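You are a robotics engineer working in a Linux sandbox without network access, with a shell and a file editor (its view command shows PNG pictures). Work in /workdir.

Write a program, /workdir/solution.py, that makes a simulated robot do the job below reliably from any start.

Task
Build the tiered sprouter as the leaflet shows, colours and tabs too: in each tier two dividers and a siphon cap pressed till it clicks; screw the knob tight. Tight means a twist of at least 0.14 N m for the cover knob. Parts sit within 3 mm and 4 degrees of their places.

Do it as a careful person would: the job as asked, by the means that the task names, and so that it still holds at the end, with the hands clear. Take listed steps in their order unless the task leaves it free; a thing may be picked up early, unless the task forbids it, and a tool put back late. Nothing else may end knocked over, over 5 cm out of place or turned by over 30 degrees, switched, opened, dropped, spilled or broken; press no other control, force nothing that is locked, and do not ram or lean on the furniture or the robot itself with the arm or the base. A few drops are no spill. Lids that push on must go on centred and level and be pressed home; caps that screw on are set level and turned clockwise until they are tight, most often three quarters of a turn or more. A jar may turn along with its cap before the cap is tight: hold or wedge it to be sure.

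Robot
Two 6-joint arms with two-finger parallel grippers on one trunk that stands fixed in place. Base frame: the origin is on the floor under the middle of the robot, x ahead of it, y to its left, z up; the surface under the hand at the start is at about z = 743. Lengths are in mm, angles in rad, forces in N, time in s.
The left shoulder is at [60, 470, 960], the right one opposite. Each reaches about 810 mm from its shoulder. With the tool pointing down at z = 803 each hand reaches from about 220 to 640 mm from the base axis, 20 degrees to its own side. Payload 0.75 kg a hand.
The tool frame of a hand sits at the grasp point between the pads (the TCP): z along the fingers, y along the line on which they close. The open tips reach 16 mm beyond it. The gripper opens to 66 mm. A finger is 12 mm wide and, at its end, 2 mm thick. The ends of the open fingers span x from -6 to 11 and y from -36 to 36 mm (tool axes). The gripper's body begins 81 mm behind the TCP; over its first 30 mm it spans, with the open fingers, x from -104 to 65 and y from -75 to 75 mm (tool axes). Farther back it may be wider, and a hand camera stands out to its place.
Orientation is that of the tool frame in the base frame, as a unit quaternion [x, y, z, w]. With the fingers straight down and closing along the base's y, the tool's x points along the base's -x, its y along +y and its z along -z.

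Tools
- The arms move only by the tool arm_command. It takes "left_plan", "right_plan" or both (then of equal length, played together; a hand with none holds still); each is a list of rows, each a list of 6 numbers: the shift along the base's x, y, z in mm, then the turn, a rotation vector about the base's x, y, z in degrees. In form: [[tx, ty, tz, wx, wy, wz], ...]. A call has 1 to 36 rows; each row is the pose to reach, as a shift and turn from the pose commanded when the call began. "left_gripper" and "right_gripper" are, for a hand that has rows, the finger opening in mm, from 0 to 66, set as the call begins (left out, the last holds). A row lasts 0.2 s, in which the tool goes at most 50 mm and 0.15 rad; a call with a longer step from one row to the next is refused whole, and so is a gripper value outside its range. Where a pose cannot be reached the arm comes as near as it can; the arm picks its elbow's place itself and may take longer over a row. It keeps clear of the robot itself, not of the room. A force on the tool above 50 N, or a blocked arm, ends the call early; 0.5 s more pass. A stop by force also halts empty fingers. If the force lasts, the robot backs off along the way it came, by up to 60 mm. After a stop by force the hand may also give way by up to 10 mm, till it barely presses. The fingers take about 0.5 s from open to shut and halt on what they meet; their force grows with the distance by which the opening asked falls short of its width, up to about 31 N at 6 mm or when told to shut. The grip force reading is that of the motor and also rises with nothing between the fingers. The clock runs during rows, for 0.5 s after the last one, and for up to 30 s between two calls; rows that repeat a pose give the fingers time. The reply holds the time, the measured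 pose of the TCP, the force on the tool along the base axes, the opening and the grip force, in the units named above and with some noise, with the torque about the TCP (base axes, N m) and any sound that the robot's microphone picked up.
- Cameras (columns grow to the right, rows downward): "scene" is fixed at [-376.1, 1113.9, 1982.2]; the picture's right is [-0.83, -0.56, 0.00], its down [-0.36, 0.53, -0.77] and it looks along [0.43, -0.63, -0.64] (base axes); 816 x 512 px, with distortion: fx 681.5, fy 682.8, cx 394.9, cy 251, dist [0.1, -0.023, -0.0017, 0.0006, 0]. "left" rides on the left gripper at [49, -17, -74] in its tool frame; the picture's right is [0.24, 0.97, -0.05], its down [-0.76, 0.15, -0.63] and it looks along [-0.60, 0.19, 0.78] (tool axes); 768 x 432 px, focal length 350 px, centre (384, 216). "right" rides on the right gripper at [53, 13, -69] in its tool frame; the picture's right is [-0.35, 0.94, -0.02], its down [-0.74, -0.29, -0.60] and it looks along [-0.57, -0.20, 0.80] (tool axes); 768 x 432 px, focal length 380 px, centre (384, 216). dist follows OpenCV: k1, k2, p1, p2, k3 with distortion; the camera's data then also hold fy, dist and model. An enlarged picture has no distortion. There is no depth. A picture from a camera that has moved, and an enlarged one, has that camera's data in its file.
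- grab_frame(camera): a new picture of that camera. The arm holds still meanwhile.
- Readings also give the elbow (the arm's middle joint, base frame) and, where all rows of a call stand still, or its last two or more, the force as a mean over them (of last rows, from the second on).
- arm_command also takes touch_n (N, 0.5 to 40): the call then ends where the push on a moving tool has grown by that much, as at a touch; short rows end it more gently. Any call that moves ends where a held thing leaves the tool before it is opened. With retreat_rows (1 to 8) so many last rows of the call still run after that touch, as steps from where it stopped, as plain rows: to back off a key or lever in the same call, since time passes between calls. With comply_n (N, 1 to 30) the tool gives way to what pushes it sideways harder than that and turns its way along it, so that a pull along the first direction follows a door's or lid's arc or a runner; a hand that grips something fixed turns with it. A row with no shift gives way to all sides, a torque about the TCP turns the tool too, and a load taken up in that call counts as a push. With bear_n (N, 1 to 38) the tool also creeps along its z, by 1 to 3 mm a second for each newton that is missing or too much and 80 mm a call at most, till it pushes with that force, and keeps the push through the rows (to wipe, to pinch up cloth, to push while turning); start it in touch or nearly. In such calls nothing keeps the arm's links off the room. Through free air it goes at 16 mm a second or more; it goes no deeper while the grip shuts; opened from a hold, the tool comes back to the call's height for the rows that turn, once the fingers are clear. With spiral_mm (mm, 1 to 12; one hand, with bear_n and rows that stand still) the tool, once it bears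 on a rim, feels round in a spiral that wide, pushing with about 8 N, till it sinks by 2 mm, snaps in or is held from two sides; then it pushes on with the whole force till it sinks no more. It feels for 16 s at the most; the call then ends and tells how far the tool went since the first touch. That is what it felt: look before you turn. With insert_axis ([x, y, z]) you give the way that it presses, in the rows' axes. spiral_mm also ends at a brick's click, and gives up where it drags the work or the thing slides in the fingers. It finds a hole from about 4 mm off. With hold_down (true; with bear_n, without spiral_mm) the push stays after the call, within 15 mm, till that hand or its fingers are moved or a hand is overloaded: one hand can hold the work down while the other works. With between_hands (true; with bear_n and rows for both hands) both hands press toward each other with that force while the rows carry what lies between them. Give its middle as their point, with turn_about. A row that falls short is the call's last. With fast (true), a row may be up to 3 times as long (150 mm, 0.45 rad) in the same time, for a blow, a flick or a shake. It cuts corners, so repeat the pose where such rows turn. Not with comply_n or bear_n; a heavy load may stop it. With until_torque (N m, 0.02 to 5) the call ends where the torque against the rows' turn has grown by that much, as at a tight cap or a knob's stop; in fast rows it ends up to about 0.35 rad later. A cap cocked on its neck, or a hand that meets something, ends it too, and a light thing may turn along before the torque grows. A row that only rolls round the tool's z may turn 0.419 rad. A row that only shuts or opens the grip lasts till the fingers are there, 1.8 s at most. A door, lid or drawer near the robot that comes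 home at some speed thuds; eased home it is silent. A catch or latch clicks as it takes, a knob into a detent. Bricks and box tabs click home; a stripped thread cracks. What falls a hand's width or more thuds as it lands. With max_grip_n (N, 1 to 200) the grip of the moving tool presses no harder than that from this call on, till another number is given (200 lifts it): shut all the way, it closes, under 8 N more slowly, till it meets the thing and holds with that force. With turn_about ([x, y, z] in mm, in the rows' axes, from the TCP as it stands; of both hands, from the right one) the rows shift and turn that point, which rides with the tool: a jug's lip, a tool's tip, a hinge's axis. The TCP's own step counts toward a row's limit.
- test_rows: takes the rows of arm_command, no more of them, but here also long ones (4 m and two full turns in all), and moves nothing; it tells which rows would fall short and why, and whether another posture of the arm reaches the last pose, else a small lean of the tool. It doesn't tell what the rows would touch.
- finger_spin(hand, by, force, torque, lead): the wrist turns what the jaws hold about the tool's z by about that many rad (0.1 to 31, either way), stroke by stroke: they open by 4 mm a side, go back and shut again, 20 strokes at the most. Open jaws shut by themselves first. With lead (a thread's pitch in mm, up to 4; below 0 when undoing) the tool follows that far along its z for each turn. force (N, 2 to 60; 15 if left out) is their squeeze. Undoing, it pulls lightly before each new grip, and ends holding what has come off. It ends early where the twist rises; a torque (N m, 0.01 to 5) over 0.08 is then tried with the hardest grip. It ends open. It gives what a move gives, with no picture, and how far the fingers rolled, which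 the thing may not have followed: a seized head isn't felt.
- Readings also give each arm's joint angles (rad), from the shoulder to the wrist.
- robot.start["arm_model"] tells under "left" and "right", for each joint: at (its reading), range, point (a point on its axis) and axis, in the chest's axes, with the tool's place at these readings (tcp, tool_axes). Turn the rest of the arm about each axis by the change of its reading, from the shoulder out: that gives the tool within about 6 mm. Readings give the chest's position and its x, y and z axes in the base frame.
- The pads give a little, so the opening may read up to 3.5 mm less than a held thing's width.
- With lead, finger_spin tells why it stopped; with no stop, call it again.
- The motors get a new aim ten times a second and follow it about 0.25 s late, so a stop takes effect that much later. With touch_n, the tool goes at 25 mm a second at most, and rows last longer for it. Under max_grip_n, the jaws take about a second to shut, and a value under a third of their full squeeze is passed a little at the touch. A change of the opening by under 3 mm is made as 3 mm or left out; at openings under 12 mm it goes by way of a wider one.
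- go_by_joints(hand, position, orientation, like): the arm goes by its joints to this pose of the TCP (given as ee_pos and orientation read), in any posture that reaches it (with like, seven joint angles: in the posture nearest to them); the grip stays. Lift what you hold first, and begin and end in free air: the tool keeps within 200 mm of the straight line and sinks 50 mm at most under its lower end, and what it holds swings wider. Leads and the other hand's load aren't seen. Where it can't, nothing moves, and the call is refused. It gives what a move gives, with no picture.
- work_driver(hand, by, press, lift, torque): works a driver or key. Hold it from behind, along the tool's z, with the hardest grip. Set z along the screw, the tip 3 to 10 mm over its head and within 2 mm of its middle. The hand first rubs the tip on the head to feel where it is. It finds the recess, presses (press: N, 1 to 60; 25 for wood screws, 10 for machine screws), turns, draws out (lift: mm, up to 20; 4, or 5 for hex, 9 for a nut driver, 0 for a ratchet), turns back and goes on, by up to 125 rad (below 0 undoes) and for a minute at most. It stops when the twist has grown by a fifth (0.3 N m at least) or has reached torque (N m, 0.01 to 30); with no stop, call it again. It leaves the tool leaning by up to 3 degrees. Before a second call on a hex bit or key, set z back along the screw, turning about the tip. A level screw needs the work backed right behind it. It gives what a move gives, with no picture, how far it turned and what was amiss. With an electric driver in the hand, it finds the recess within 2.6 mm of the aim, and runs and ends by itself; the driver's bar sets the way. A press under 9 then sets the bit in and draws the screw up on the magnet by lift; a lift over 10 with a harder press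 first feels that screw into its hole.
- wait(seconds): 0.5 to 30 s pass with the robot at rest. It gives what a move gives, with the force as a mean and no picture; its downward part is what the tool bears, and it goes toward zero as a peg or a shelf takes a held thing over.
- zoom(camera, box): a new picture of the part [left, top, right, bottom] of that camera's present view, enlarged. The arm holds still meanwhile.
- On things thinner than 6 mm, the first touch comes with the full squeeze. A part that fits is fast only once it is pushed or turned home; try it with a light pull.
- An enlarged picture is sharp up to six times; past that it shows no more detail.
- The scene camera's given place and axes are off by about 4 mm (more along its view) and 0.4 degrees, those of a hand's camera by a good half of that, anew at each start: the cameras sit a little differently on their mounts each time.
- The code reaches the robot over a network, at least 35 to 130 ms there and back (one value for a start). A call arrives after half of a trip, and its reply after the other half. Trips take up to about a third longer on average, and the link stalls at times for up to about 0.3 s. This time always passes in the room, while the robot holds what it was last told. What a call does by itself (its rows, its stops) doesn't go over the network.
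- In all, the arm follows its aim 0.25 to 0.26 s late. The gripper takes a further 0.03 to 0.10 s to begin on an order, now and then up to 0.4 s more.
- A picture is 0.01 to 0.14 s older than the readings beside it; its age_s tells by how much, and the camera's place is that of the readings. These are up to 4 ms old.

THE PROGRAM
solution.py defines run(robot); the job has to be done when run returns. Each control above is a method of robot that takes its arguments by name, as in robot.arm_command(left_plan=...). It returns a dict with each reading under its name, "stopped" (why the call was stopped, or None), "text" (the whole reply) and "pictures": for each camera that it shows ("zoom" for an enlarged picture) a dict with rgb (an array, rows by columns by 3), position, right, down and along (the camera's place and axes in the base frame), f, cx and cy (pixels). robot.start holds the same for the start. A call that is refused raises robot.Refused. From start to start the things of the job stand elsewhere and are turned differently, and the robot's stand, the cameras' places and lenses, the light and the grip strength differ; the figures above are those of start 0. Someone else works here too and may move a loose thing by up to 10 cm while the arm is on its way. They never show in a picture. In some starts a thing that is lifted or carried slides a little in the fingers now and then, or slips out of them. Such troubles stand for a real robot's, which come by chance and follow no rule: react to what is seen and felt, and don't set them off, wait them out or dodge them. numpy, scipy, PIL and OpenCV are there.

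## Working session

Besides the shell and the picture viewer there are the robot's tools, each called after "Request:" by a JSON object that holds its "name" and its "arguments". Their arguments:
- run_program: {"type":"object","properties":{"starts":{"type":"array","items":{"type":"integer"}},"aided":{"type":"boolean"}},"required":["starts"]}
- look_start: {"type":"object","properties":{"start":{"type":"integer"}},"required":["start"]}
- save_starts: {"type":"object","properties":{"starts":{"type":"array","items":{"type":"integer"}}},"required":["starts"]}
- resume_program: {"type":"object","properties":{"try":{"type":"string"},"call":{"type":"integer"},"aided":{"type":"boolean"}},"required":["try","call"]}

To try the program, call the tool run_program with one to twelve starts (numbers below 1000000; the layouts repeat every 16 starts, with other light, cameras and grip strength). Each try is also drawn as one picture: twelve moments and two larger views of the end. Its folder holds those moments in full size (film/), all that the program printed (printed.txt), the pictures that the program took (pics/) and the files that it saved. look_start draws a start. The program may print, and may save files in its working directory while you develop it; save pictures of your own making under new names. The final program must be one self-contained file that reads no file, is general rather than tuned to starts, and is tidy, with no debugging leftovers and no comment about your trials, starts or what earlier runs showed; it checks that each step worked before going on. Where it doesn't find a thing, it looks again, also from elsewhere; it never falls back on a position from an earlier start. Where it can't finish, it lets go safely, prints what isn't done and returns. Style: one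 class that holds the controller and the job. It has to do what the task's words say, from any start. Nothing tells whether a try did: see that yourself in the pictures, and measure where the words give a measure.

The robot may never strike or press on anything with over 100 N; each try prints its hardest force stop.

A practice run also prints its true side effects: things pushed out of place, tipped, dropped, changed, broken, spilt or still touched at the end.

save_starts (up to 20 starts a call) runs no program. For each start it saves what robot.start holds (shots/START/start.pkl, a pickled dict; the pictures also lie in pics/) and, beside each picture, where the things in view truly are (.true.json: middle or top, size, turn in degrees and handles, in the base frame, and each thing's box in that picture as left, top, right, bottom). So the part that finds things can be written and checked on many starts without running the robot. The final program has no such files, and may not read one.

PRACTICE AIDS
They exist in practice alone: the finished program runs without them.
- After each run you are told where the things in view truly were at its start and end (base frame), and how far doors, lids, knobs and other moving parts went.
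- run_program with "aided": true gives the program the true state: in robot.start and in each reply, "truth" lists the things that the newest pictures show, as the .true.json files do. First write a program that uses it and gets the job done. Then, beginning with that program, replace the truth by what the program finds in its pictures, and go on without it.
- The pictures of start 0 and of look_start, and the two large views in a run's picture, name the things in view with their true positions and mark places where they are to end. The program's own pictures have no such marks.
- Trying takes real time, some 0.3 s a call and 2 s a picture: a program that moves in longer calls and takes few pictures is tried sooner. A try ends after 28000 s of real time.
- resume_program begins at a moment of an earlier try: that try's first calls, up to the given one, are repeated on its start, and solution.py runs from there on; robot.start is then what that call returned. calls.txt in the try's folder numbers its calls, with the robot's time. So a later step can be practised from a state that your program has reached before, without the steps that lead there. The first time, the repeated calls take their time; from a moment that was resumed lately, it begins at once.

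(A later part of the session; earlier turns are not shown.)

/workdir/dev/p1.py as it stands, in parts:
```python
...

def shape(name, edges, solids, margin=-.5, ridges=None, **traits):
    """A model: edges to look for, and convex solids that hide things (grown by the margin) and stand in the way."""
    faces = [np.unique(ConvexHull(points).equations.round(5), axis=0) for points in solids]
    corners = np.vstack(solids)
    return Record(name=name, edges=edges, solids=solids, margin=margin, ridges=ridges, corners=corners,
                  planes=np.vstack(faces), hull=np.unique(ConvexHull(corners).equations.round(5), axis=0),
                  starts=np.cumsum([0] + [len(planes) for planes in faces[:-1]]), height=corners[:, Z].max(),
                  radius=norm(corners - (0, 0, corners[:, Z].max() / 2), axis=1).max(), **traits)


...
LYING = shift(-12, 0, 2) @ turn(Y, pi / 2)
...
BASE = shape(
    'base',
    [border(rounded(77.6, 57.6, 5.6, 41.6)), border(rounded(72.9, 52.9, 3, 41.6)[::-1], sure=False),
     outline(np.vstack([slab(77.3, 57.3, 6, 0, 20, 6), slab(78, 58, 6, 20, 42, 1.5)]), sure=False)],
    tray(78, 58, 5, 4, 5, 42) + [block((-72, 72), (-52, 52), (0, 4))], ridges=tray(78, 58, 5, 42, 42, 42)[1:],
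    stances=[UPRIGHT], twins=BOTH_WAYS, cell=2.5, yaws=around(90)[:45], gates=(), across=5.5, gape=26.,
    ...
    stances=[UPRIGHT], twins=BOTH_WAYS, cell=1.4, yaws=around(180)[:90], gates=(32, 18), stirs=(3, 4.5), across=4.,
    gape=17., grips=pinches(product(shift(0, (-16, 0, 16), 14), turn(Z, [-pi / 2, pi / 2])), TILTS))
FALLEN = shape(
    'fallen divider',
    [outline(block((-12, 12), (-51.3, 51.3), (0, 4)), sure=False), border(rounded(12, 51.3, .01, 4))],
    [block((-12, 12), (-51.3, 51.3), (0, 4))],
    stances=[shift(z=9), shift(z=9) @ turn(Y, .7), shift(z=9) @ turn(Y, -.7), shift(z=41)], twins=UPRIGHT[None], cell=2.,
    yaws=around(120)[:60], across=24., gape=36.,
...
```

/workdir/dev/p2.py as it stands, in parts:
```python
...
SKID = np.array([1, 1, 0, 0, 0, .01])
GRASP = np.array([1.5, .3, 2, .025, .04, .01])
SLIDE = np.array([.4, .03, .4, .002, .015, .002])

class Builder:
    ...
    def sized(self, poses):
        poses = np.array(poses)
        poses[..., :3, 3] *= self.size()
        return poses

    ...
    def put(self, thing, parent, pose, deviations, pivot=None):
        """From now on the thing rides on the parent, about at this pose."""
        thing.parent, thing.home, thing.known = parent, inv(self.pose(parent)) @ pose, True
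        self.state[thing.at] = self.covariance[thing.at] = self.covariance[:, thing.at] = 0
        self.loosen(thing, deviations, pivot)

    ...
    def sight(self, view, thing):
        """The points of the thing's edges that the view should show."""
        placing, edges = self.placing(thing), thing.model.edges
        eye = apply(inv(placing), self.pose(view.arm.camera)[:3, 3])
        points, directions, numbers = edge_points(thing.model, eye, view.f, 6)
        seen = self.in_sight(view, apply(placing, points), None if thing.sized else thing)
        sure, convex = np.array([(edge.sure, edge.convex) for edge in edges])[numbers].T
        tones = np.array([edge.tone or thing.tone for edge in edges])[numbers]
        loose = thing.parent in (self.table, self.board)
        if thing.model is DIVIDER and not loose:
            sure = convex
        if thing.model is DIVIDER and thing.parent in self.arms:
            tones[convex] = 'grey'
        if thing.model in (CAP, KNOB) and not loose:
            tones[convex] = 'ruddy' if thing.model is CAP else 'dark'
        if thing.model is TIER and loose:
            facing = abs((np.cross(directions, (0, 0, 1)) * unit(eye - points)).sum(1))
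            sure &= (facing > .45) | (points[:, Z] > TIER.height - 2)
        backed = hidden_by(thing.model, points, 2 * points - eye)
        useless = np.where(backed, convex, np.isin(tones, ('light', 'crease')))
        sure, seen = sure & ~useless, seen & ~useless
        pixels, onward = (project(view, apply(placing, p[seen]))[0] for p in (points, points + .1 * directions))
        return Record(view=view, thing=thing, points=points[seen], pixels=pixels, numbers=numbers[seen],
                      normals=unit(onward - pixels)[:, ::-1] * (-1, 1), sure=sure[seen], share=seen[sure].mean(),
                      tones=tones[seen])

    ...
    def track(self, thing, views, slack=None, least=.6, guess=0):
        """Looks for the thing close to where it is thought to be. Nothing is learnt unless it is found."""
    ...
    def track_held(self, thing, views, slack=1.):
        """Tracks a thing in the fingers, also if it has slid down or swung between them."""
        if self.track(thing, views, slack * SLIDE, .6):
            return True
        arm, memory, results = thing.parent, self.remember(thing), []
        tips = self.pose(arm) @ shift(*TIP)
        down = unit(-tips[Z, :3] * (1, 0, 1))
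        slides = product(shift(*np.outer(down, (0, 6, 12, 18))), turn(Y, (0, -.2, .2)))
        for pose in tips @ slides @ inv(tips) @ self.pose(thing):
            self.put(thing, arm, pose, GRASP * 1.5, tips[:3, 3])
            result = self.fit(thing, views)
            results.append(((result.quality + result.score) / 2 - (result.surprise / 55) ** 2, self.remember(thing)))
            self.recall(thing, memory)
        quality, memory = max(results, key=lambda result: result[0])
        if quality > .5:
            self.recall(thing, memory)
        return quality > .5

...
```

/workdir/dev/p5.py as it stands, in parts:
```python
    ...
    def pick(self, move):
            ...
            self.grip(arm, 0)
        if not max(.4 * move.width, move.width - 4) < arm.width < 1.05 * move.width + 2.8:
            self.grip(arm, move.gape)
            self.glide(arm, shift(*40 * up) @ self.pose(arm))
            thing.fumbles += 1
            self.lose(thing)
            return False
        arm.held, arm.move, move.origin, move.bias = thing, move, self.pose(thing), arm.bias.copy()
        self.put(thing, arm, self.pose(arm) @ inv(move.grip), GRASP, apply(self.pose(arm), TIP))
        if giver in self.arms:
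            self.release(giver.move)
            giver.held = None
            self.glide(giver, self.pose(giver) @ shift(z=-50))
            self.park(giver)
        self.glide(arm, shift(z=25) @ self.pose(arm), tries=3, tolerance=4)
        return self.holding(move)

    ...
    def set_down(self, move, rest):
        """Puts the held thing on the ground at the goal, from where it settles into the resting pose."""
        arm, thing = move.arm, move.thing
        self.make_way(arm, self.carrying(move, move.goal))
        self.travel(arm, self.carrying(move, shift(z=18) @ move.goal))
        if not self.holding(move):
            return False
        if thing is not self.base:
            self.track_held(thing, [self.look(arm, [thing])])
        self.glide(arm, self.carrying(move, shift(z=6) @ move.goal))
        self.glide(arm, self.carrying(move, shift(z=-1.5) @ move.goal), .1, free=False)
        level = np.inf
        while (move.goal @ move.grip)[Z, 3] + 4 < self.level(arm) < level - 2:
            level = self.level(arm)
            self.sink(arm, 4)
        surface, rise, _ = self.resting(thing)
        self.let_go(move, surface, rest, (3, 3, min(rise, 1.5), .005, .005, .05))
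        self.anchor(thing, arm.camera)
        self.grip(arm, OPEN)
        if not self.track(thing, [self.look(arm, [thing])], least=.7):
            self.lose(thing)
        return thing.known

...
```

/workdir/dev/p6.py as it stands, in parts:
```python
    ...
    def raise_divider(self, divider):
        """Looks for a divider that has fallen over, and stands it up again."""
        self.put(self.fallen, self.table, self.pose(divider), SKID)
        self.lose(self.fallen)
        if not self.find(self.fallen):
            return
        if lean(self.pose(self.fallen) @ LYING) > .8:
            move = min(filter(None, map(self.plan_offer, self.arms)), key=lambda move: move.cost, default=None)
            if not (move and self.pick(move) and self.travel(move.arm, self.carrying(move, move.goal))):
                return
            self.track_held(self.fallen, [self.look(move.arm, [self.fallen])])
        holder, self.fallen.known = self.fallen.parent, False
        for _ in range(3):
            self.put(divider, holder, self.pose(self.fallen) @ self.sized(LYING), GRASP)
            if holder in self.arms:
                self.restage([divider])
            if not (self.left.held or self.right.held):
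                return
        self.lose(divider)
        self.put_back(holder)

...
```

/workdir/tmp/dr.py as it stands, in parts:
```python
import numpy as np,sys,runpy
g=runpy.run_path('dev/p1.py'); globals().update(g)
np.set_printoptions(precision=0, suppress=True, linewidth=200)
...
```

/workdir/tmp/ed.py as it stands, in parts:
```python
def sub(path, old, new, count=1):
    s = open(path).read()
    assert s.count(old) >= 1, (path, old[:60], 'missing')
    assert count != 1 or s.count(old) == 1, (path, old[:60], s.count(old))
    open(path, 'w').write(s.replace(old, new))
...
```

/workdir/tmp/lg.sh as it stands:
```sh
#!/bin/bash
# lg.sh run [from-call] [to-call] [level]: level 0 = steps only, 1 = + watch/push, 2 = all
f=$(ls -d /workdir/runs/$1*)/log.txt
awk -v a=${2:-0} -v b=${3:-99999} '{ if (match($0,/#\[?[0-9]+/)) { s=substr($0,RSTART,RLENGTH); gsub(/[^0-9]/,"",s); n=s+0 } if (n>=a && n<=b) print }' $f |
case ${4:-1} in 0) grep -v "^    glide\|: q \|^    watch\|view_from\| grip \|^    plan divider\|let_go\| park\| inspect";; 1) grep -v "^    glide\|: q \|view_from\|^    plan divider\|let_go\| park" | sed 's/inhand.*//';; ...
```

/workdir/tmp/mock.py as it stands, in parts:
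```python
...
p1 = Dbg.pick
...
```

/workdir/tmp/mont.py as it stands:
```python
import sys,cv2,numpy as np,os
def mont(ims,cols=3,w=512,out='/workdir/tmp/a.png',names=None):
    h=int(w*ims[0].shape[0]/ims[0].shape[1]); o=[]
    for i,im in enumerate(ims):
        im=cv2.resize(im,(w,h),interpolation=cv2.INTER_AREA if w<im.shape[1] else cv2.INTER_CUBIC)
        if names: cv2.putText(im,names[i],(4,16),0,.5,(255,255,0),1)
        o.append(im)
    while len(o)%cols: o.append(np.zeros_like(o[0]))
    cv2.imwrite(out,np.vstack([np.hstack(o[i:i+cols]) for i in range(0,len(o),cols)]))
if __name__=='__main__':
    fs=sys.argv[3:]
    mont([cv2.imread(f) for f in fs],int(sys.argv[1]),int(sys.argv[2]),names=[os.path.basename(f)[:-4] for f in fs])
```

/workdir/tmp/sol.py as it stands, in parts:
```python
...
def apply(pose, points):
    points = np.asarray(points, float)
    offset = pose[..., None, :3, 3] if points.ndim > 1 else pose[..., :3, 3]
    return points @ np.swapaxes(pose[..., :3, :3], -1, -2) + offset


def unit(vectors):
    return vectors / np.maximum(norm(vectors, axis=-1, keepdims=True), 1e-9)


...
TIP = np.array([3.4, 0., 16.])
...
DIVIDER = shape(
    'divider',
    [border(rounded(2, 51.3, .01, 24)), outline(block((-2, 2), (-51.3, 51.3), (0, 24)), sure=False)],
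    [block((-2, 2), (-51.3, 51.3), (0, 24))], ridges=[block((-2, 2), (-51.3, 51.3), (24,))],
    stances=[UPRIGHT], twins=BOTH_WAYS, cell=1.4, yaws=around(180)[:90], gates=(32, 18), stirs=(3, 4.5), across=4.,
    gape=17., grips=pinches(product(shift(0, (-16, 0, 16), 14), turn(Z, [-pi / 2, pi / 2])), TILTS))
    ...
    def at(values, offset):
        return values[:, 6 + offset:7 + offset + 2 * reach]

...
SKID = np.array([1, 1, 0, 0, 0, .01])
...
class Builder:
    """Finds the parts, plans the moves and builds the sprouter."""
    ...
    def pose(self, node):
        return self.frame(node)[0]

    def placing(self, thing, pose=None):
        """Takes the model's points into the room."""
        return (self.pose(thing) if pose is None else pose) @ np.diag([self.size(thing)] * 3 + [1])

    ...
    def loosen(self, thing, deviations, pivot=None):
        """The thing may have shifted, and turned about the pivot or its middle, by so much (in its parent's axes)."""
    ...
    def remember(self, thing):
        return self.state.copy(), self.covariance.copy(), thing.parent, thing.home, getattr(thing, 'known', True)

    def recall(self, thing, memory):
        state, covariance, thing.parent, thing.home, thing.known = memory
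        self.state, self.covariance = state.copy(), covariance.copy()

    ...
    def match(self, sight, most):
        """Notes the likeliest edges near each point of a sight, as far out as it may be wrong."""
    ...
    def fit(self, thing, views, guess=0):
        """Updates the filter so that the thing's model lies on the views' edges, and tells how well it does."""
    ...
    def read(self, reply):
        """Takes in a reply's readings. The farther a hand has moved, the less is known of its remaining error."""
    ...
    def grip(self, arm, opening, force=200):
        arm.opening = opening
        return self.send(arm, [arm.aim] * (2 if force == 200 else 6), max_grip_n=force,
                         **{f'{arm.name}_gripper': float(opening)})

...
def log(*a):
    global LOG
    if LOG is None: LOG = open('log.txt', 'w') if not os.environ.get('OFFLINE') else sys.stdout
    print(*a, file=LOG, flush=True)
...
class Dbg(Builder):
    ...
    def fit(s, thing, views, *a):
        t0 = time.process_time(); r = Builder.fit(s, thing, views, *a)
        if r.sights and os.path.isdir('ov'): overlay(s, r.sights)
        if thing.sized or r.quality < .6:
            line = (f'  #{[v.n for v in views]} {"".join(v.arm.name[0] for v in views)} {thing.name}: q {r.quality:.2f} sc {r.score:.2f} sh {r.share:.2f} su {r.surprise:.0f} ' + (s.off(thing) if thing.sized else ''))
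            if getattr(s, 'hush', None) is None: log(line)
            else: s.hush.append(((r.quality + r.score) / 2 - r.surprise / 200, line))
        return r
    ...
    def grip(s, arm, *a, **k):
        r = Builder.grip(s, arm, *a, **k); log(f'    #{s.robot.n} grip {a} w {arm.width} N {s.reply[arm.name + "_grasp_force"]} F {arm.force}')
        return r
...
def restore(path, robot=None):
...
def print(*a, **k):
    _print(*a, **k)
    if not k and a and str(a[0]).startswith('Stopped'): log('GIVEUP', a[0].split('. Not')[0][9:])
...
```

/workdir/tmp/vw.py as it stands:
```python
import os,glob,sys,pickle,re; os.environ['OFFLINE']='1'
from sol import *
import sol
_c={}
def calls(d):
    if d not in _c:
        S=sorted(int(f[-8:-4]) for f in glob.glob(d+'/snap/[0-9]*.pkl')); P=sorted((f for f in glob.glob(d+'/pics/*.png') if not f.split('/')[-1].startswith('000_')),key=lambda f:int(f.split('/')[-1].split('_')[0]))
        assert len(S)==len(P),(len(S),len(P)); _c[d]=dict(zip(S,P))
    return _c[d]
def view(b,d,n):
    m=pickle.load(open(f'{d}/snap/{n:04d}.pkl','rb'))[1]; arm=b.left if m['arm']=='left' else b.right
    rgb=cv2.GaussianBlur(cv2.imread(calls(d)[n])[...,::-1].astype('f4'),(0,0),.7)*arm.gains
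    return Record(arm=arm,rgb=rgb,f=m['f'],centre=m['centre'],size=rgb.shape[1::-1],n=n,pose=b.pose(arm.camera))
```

```bash
cd /workdir && W=170 tmp/lg.sh 047_start60 477 510 2 | grep -v -E "glide" | head -40; python3 tmp/mont.py 2 768 runs/047_start60/ov/{0490,0491,0494,0495}.jpg
```

```text
#477 t=724 add . orange tier [24.0, 0.0, 8.0]
    plan divider 4: right cost 2.8 tilts 16 16 w 3.9 goal [386.  75. 843.] lean 0 yaw -16 cpu 0.0
#477 t=724 park right
#478 t=730 view_from left [408.75, 68.33, 863.8] 310 40 -0.86 .
#479 t=732 pick .
  #[481] r divider 4: q 0.98 sc 0.99 sh 0.86 su 0 at [ 437. -375.  754.] err [-1.7  1.3  1.9] yaw -0.4 tilt 0.0/0
  #[484] r divider 4: q 0.89 sc 0.94 sh 0.88 su 0 at [ 437. -375.  754.] err [-1.9  1.1  1.9] yaw -0.3 tilt 0.0/0
    #486 grip (0,) w 2.7 N 33.3 F [3.1 0.5 5. ]
#487 t=743 seat . 1
  #[488] l orange tier: q 0.97 sc 0.87 sh 0.54 su 0 at [401.  71. 854.] err [-1.4 -0.1  1.2] yaw -0.3 tilt 0.2/0
  #[490, 491] lr divider 4: q 0.79 sc 0.89 sh 0.83 su 33 at [388.  73. 906.] err [-0.4 -1.8 -0.3] yaw 0.1 tilt 3.7/0
  searched  #[490, 491] lr divider 4: q 0.81 sc 0.91 sh 0.83 su 23 at [388.  72. 905.] err [-0.1 -2.8 -1.2] yaw -0.1 tilt 3.9/0
  #[490, 491] lr orange tier: q 0.94 sc 0.87 sh 0.49 su 48 at [401.  71. 854.] err [-1.1 -0.2  1.2] yaw -0.3 tilt 0.2/0
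  #[490, 491] lr orange tier: q 0.93 sc 0.87 sh 0.49 su 46 at [401.  71. 854.] err [-1.1 -0.2  1.2] yaw -0.3 tilt 0.2/0
    watch True off [-2.   2.7 50.6] [ 0.5 -3.7  0.2] inhand [-1.7 -2.4 -2.2  4.6 -0.7  1. ]
#491 t=749 thread . 32 1
#491 t=749 line_up . 38 [0.0, 0.0, 0.0] False
  #[493, 494] lr divider 4: q 0.88 sc 0.93 sh 0.82 su 8 at [386.  75. 887.] err [-0.4 -2.9 -2.1] yaw -0.5 tilt 0.8/4
  #[493, 494] lr orange tier: q 0.84 sc 0.85 sh 0.45 su 88 at [401.  71. 854.] err [-1.  -0.2  1.2] yaw -0.3 tilt 0.2/0
  #[493, 494] lr orange tier: q 0.83 sc 0.85 sh 0.45 su 86 at [401.  71. 854.] err [-1.  -0.2  1.2] yaw -0.3 tilt 0.2/0
    watch True off [ 0.1  0.5 32.7] [ 0.6  0.3 -0.3] inhand [-2.4 -2.5 -1.5  4.6 -1.   1.1]
  #[498, 499] lr divider 4: q 0.92 sc 0.95 sh 0.78 su 5 at [386.  75. 881.] err [ 0.4 -3.7 -2.8] yaw -0.4 tilt 1.1/4
  #[498, 499] lr orange tier: q 0.54 sc 0.58 sh 0.45 su 15 at [405.  70. 854.] err [ 3.1 -1.4  1.2] yaw -0.5 tilt 0.2/0
    watch True off [ 5.4 -0.2 27.3] [0.3 0.4 0.4] inhand [-2.6 -2.4 -3.1  4.5 -1.2  1.2]
    #499 past 32 True: h 28.4 top 28.9 -> 28.6 off [ 0.3 -0. ] -> [-1.2  5.3]
#499 t=758 thread . 18 1
#499 t=758 line_up . 24 [0.0, 0.0, 0.0] False
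  #[502, 503] lr divider 4: q 0.89 sc 0.93 sh 0.77 su 5 at [390.  75. 880.] err [ 0.2 -3.  -2.6] yaw -0.2 tilt 0.2/4
  #[502, 503] lr orange tier: q 0.55 sc 0.58 sh 0.46 su 4 at [405.  70. 854.] err [ 3.1 -1.3  1.2] yaw 0.4 tilt 0.2/0
    watch True off [ 1.4 -0.8 26.2] [-0.1  0.1  0.5] inhand [-2.6 -2.5 -3.1  4.6 -1.1  1. ]
    #510 stir 3: moved [-1.2 -1.  -6. ] h 19.5 -> 13.1 off [-0.8 -1.9] F [-7.5 -1.1  6. ][ WARN:0@0.012] global loadsave.cpp:275 findDecoder imread_('runs/047_start60/ov/0495.jpg'): can't open/read file: check file path/integrity
Traceback (most recent call last):
  File "/workdir/tmp/mont.py", line 12, in <module>
    mont([cv2.imread(f) for f in fs],int(sys.argv[1]),int(sys.argv[2]),names=[os.path.basename(f)[:-4] for f in fs])
    ~~~~^^^^^^^^^^^^^^^^^^^^^^^^^^^^^^^^^^^^^^^^^^^^^^^^^^^^^^^^^^^^^^^^^^^^^^^^^^^^^^^^^^^^^^^^^^^^^^^^^^^^^^^^^^^^
  File "/workdir/tmp/mont.py", line 5, in mont
    im=cv2.resize(im,(w,h),interpolation=cv2.INTER_AREA if w<im.shape[1] else cv2.INTER_CUBIC)
                                                             ^^^^^^^^
AttributeError: 'NoneType' object has no attribute 'shape'
```

View /workdir/tmp/a.png

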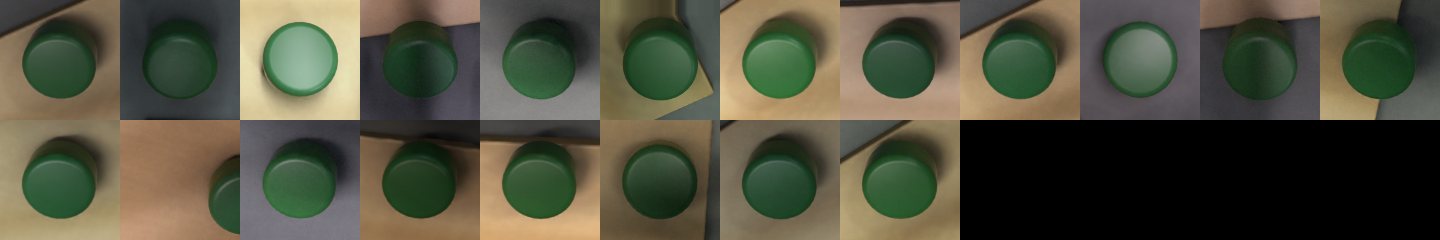

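```bash
cd /workdir/tmp && cat > t1.py <<'E'
from vw import *
d='../runs/047_start60'; os.makedirs('ov',exist_ok=True)
n=491
b,m=restore(f'{d}/snap/{n:04d}.pkl'); V=[view(b,d,n-1),view(b,d,n)]
t=b.right.held
print(b.track(t,V,SLIDE), b.state[t.at]*np.repeat([1,57.3],3))
c=calls(d)
os.system(f'cd ..; python3 tmp/mont.py 2 768 tmp/ov/0490.jpg tmp/ov/0491.jpg {c[490][3:]} {c[491][3:]}')
E
python3 t1.py
```

```text
  #[490, 491] lr divider 4: q 0.82 sc 0.90 sh 0.83 su 33 at [388.  73. 906.] err [-0.3 -1.9 -0.3] yaw 0.1 tilt 3.8/0
False [0. 0. 0. 0. 0. 0.]
```

View /workdir/tmp/a.png

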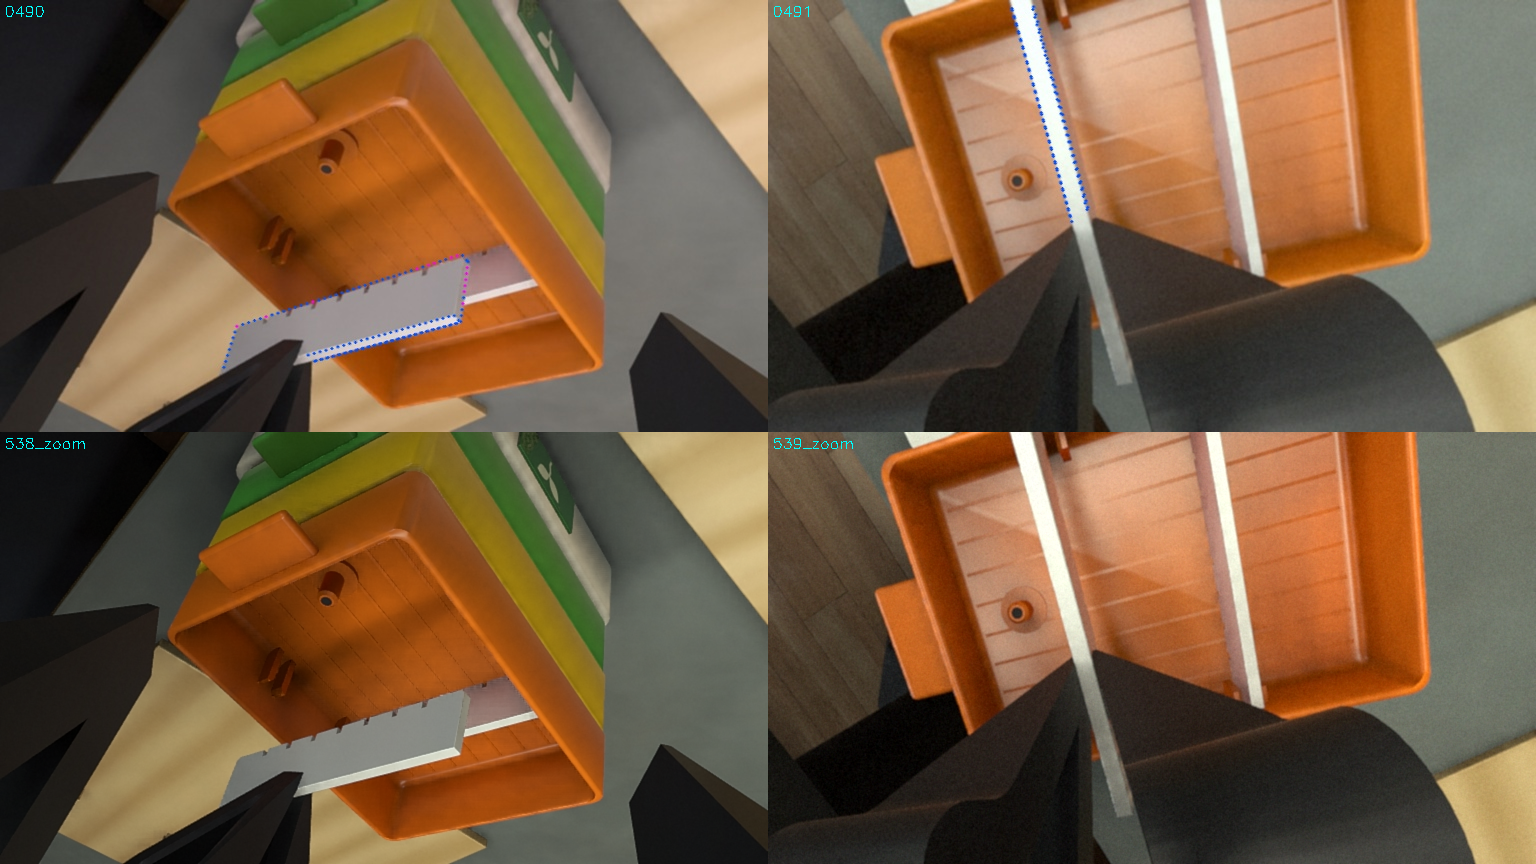

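```bash
cd /workdir/tmp && cat > t2.py <<'E'
from vw import *
import sol
sol.log=lambda *a:0
old_sight=Builder.sight
MODE=[0]
def sight(s,v,t):
    r=old_sight(s,v,t)
    if MODE[0] and t.model is DIVIDER and len(r.points):
        eye=apply(inv(s.placing(t)),s.pose(v.arm.camera)[:3,3])
        if abs(unit(eye)[0])<.3:
            if MODE[0]==1: r.sure=r.points[:,2]>20
            if MODE[0]==2: r.sure=r.numbers==0
            if MODE[0]==3: r.sure=r.sure&(r.points[:,2]>20)
    return r
Builder.sight=sight
R=[]
for d in sorted(glob.glob('../runs/04[27]_*')):
    if not glob.glob(d+'/snap/[0-9]*.pkl'): continue
    first=False
    for l in open(d+'/log.txt'):
        if ' seat ' in l: first=True
        if not (first and re.match(r'  #\[\d+, \d+\] \w\w divider',l)): continue
        first=False
        n=int(re.findall(r'\d+',l)[1])
        name=l.split('] ')[1][3:12]
        b,m=restore(f'{d}/snap/{n:04d}.pkl'); t=[t for t in b.parts if t.name==name][0]
        if t.parent not in b.arms: continue
        V=[view(b,d,n-1),view(b,d,n)]; mem=b.remember(t); out=[]
        for MODE[0] in range(4):
            b.recall(t,mem); b.loosen(t,SLIDE,apply(b.pose(t.parent),TIP)); r=Builder.fit(b,t,V); lx=abs(b.state[t.at[3]])*57.3
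            b.loosen(b.base,.2*SKID); r2=Builder.fit(b,t.parent.move.support,V)
            out.append((r.quality,r.score,r.surprise,lx,r2.surprise))
        R.append(out)
        o=np.array(out)
        if o[:,3].max()>1.6 or o[:,0].min()<.58: print(d[-2:],n,o[:,[0,3,4]].T.round(2).tolist())
R=np.array(R); np.set_printoptions(precision=2); print(len(R))
for k in range(5): print(np.percentile(R[:,:,k],[0,5,50] if k<2 else [50,90,100],axis=0))
E
python3 t2.py
```

```text
48 298 [[0.88, 0.75, 0.44, 0.85], [0.75, 0.75, 5.95, 0.75], [1.21, 1.22, 12.15, 1.24]]
48 471 [[0.74, 0.58, 0.48, 0.81], [0.82, 0.9, 0.4, 0.8], [1.48, 44.0, 13.15, 1.56]]
50 336 [[0.81, 0.66, 0.55, 0.99], [0.04, 0.01, 0.01, 0.02], [2.48, 2.5, 2.27, 2.53]]
53 138 [[0.89, 0.77, 0.48, 0.89], [0.27, 0.27, 6.96, 0.27], [1.26, 1.3, 34.1, 1.3]]
53 413 [[0.78, 0.74, 0.46, 0.85], [0.23, 0.25, 7.92, 0.25], [0.75, 0.74, 13.55, 0.71]]
40 173 [[0.85, 0.63, 0.64, 0.88], [0.27, 2.78, 0.6, 0.29], [2.1, 27.13, 1.64, 2.22]]
40 335 [[0.56, 0.59, 0.62, 0.77], [0.04, 0.48, 0.49, 0.48], [1.45, 1.25, 1.27, 1.28]]
40 377 [[0.85, 0.47, 0.52, 0.86], [0.61, 0.02, 0.02, 0.61], [0.83, 0.92, 0.94, 0.81]]
40 531 [[0.77, 0.58, 0.51, 0.77], [0.73, 0.73, 0.29, 0.72], [2.14, 2.11, 2.57, 2.25]]
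54 355 [[0.79, 0.75, 0.43, 0.92], [0.12, 0.11, 0.24, 0.1], [1.09, 1.04, 52.61, 1.03]]
56 140 [[0.96, 0.8, 0.63, 0.95], [0.43, 0.43, 4.29, 0.43], [1.75, 1.67, 7.73, 1.66]]
56 183 [[0.96, 0.68, 0.71, 0.96], [0.12, 2.45, 2.62, 0.06], [0.77, 23.7, 21.48, 1.68]]
56 337 [[0.93, 0.65, 0.69, 0.95], [0.75, 2.23, 2.62, 0.76], [2.62, 35.83, 36.28, 2.67]]
56 375 [[0.88, 0.6, 0.65, 0.87], [0.5, 1.91, 2.26, 0.5], [2.33, 28.61, 34.99, 2.32]]
57 597 [[0.53, 0.7, 0.69, 0.65], [0.66, 0.56, 0.52, 0.58], [2.79, 2.81, 2.84, 2.7]]
60 119 [[0.89, 0.98, 0.98, 0.97], [4.71, 0.19, 0.19, 0.2], [17.42, 1.52, 1.53, 1.51]]
60 162 [[0.81, 0.52, 0.55, 0.86], [0.01, 1.91, 3.88, 0.01], [2.41, 16.37, 7.83, 2.54]]
60 283 [[0.91, 0.55, 0.73, 0.95], [0.04, 2.02, 1.57, 0.04], [2.17, 23.69, 8.3, 2.2]]
60 327 [[0.57, 0.64, 0.61, 0.65], [4.32, 3.83, 3.97, 3.81], [29.54, 26.15, 24.28, 23.61]]
60 455 [[0.73, 0.75, 0.83, 0.78], [4.25, 4.2, 4.19, 4.22], [11.99, 12.18, 12.2, 12.1]]
60 491 [[0.82, 0.92, 0.92, 0.9], [4.56, 0.14, 0.14, 0.14], [30.23, 1.11, 1.09, 1.06]]
60 716 [[0.93, 0.65, 0.68, 0.9], [0.51, 1.97, 2.08, 0.52], [8.38, 46.67, 44.88, 8.42]]
62 332 [[0.95, 0.8, 0.65, 0.95], [0.58, 0.59, 6.81, 0.59], [1.84, 1.84, 21.15, 1.84]]
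62 560 [[0.91, 0.74, 0.71, 0.89], [0.38, 0.37, 6.95, 0.38], [1.7, 1.75, 18.21, 1.69]]
130
[[0.53 0.47 0.43 0.65]
 [0.65 0.6  0.53 0.74]
 [0.91 0.8  0.77 0.9 ]]
[[0.6  0.61 0.55 0.61]
 [0.68 0.66 0.63 0.68]
 [0.82 0.8  0.79 0.82]]
[[ 1.12  1.14  1.21  1.08]
 [ 3.69  5.55 32.65  3.55]
 [33.11 74.86 74.34 31.7 ]]
[[0.25 0.25 0.25 0.25]
 [0.68 0.75 1.62 0.61]
 [4.71 4.2  7.92 4.22]]
[[ 1.85  1.86  2.03  1.83]
 [ 3.07  7.57 18.5   3.02]
 [30.23 63.86 61.5  23.61]]
```

```bash
cd /workdir/tmp && python3 - <<'E'
s=open('t2.py').read()
s=s.replace("if MODE[0]==1: r.sure=r.points[:,2]>20","""if MODE[0]==1:
                k=r.points[:,2]>20
                for a in 'points pixels numbers normals sure tones'.split(): setattr(r,a,getattr(r,a)[k])""").replace("if MODE[0]==2: r.sure=r.numbers==0","""if MODE[0]==2:
                k=r.points[:,2]>20; r.sure=r.sure&k; r.tones=np.where(k,r.tones,'white')""")
open('t2.py','w').write(s)
E
python3 t2.py; cat > t1.py <<'E'
from vw import *
d='../runs/047_start60'; os.makedirs('ov',exist_ok=True)
for n in (327,455):
    b,m=restore(f'{d}/snap/{n:04d}.pkl'); V=[view(b,d,n-1),view(b,d,n)]
    t=b.right.held
    print(b.track(t,V,SLIDE), b.state[t.at]*np.repeat([1,57.3],3), unit(apply(inv(b.placing(t)),b.pose(b.right.camera)[:3,3])).round(2).tolist())
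os.system(f'cd ..; python3 tmp/mont.py 2 768 tmp/ov/0326.jpg tmp/ov/0327.jpg tmp/ov/0454.jpg tmp/ov/0455.jpg')
E
python3 t1.py
```

```text
50 185 [[0.64, 0.76, 0.72, 0.73], [0.74, 2.64, 0.82, 0.81], [2.51, 3.6, 3.09, 3.45]]
40 335 [[0.56, 0.79, 0.77, 0.77], [0.04, 0.09, 0.48, 0.48], [1.45, 0.88, 1.23, 1.28]]
56 183 [[0.96, 0.86, 0.96, 0.96], [0.12, 2.8, 0.06, 0.06], [0.77, 24.24, 1.72, 1.68]]
57 597 [[0.53, 0.68, 0.65, 0.65], [0.66, 0.58, 0.54, 0.58], [2.79, 2.49, 3.0, 2.7]]
60 119 [[0.89, 0.97, 0.97, 0.97], [4.71, 0.3, 0.26, 0.2], [17.42, 1.58, 1.5, 1.51]]
60 327 [[0.57, 0.89, 0.65, 0.65], [4.32, 2.34, 3.81, 3.81], [29.54, 51.95, 23.59, 23.61]]
60 455 [[0.73, 0.87, 0.78, 0.78], [4.25, 0.55, 4.22, 4.22], [11.99, 0.84, 12.15, 12.1]]
60 491 [[0.82, 0.9, 0.9, 0.9], [4.56, 0.07, 0.14, 0.14], [30.23, 1.26, 1.08, 1.06]]
130
[[0.53 0.68 0.65 0.65]
 [0.65 0.75 0.74 0.74]
 [0.91 0.91 0.9  0.9 ]]
[[0.6  0.62 0.61 0.61]
 [0.68 0.69 0.67 0.68]
 [0.82 0.8  0.82 0.82]]
[[ 1.12  1.04  1.09  1.08]
 [ 3.69  3.    3.55  3.55]
 [33.11 48.76 31.76 31.7 ]]
[[0.25 0.42 0.25 0.25]
 [0.68 0.83 0.61 0.61]
 [4.71 2.8  4.22 4.22]]
[[ 1.85  1.64  1.84  1.83]
 [ 3.07  3.01  3.06  3.02]
 [30.23 51.95 23.59 23.61]]
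  #[326, 327] lr divider 6: q 0.57 sc 0.60 sh 0.88 su 27 at [426.  61. 868.] err [-0.7 -0.3  0. ] yaw -1.5 tilt 3.4/1
False [0. 0. 0. 0. 0. 0.] [-0.09, -0.71, 0.7]
  #[454, 455] lr divider 2: q 0.73 sc 0.89 sh 0.79 su 19 at [429.  61. 917.] err [-1.1  0.5  0.6] yaw 0.0 tilt 3.5/1
True [-0.6 -1.7 -0.2  4.2 -0.3  0.6] [0.03, 0.06, 1.0]
```

View /workdir/tmp/a.png

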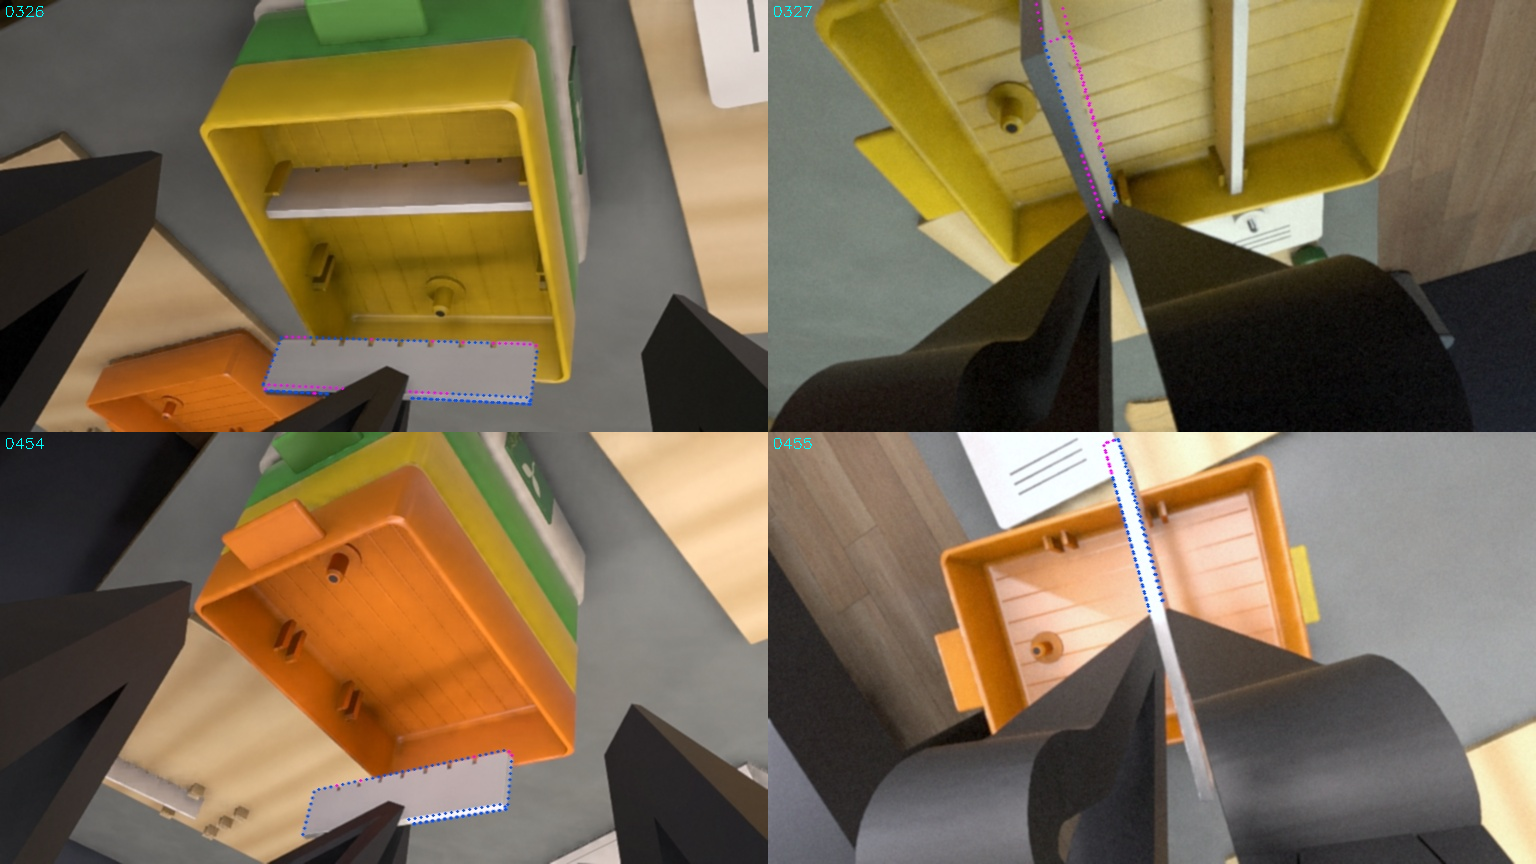

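```bash
cd /workdir/tmp && python3 - <<'E'
s=open('t2.py').read()
i=s.index("            if MODE[0]==1:"); j=s.index("    return r\nBuilder")
s=s[:i]+"            r.sure=r.sure&(r.points[:,2]>20)\n"+s[j:]
s=s.replace("b.recall(t,mem); b.loosen(t,SLIDE","b.recall(t,mem); b.put(t,t.parent,b.pose(t),[GRASP,GRASP,(1.5,.2,2,.01,.04,.006),(1.5,.15,2,.005,.04,.004)][MODE[0]],apply(b.pose(t.parent),TIP)); b.loosen(t,SLIDE")
open('t2.py','w').write(s)
E
python3 t2.py
```

```text
40 335 [[0.56, 0.77, 0.79, 0.78], [0.04, 0.48, 0.32, 0.16], [1.45, 1.28, 1.22, 1.29]]
57 597 [[0.53, 0.65, 0.68, 0.69], [0.66, 0.58, 0.34, 0.14], [2.79, 2.7, 2.37, 1.85]]
60 119 [[0.89, 0.97, 0.97, 0.97], [4.71, 0.2, 0.12, 0.05], [17.42, 1.51, 1.54, 1.53]]
60 327 [[0.57, 0.65, 0.87, 0.87], [4.32, 3.81, 0.04, 0.02], [29.54, 23.61, 0.7, 0.75]]
60 455 [[0.73, 0.78, 0.87, 0.85], [4.25, 4.22, 0.53, 0.35], [11.99, 12.1, 1.13, 1.16]]
60 491 [[0.82, 0.9, 0.89, 0.89], [4.56, 0.14, 0.08, 0.03], [30.23, 1.06, 1.03, 0.94]]
130
[[0.53 0.65 0.68 0.69]
 [0.65 0.74 0.74 0.74]
 [0.91 0.9  0.9  0.9 ]]
[[0.6  0.61 0.63 0.64]
 [0.68 0.68 0.68 0.67]
 [0.82 0.82 0.81 0.81]]
[[ 1.12  1.08  1.26  1.5 ]
 [ 3.69  3.55  3.91  4.35]
 [33.11 31.7  32.33 33.52]]
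[[0.25 0.25 0.2  0.12]
 [0.68 0.61 0.49 0.3 ]
 [4.71 4.22 0.83 0.53]]
[[ 1.85  1.83  1.85  1.88]
 [ 3.07  3.02  3.21  3.36]
 [30.23 23.61 12.56 12.96]]
```

```bash
cd /workdir && cat > tmp/e.py <<'E'
from ed import *
sub('dev/p1.py','''def shape(name, edges, solids, margin=-.5, ridges=None, **traits):
    """A model: edges to look for, and convex solids that hide things (grown by the margin) and stand in the way."""
''','''def shape(name, edges, solids, margin=-.5, ridges=None, play=(1.5, .3, 2, .025, .04, .01), **traits):
    """A model: edges to look for, and convex solids that hide things (grown by the margin) and stand in the way.

    The play tells how far the thing may sit shifted and turned in a fresh grip.
    """
''')
sub('dev/p1.py',"ridges=ridges, corners=corners,\n","ridges=ridges, corners=corners, play=np.array(play),\n")
sub('dev/p1.py',"    gape=17., grips=","    gape=17., play=(1.5, .2, 2, .01, .04, .006),\n    grips=")
sub('dev/p2.py',"GRASP = np.array([1.5, .3, 2, .025, .04, .01])\n","")
sub('dev/p2.py',"GRASP * 1.5","1.5 * thing.model.play")
sub('dev/p2.py',"            sure = convex\n","            sure = convex & ((abs(unit(eye)[X]) > .3) | (points[:, Z] > 20))\n")
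sub('dev/p5.py',"inv(move.grip), GRASP,","inv(move.grip), thing.model.play,")
sub('dev/p5.py',"        if thing is not self.base:\n            self.track_held","        if thing.model not in (BASE, DIVIDER):\n            self.track_held")
sub('dev/p6.py',"self.sized(LYING), GRASP)","self.sized(LYING), FALLEN.play)")
E
PYTHONPATH=tmp python3 tmp/e.py; grep -n GRASP dev/*.py tmp/mock.py; ./mk.sh && timeout 550 bash tmp/smoke.sh | cut -c1-400; ./mk.sh; rm -f runs/04[12]_*/snap/[0-9]*.pkl
```

```text
Stopped: the knob does not screw down tight. Not fitted: knob.
mock ok 759
000/ 0 Bps |25 Tp:. |51 Dp:.:. |85 Dp:.:. |119 Crpsrpsp:. |174 Tp:. |201 Dp:.:. |235 Dp:.:. |269 Crpsrpsp:. |325 Tp:. |353 Dp:.:. |387 Dp:.:. |421 Crpsp:. |461 Vp:. |488 Kp:.koooootooooootooo GIVEUP the knob does not screw down tight
```

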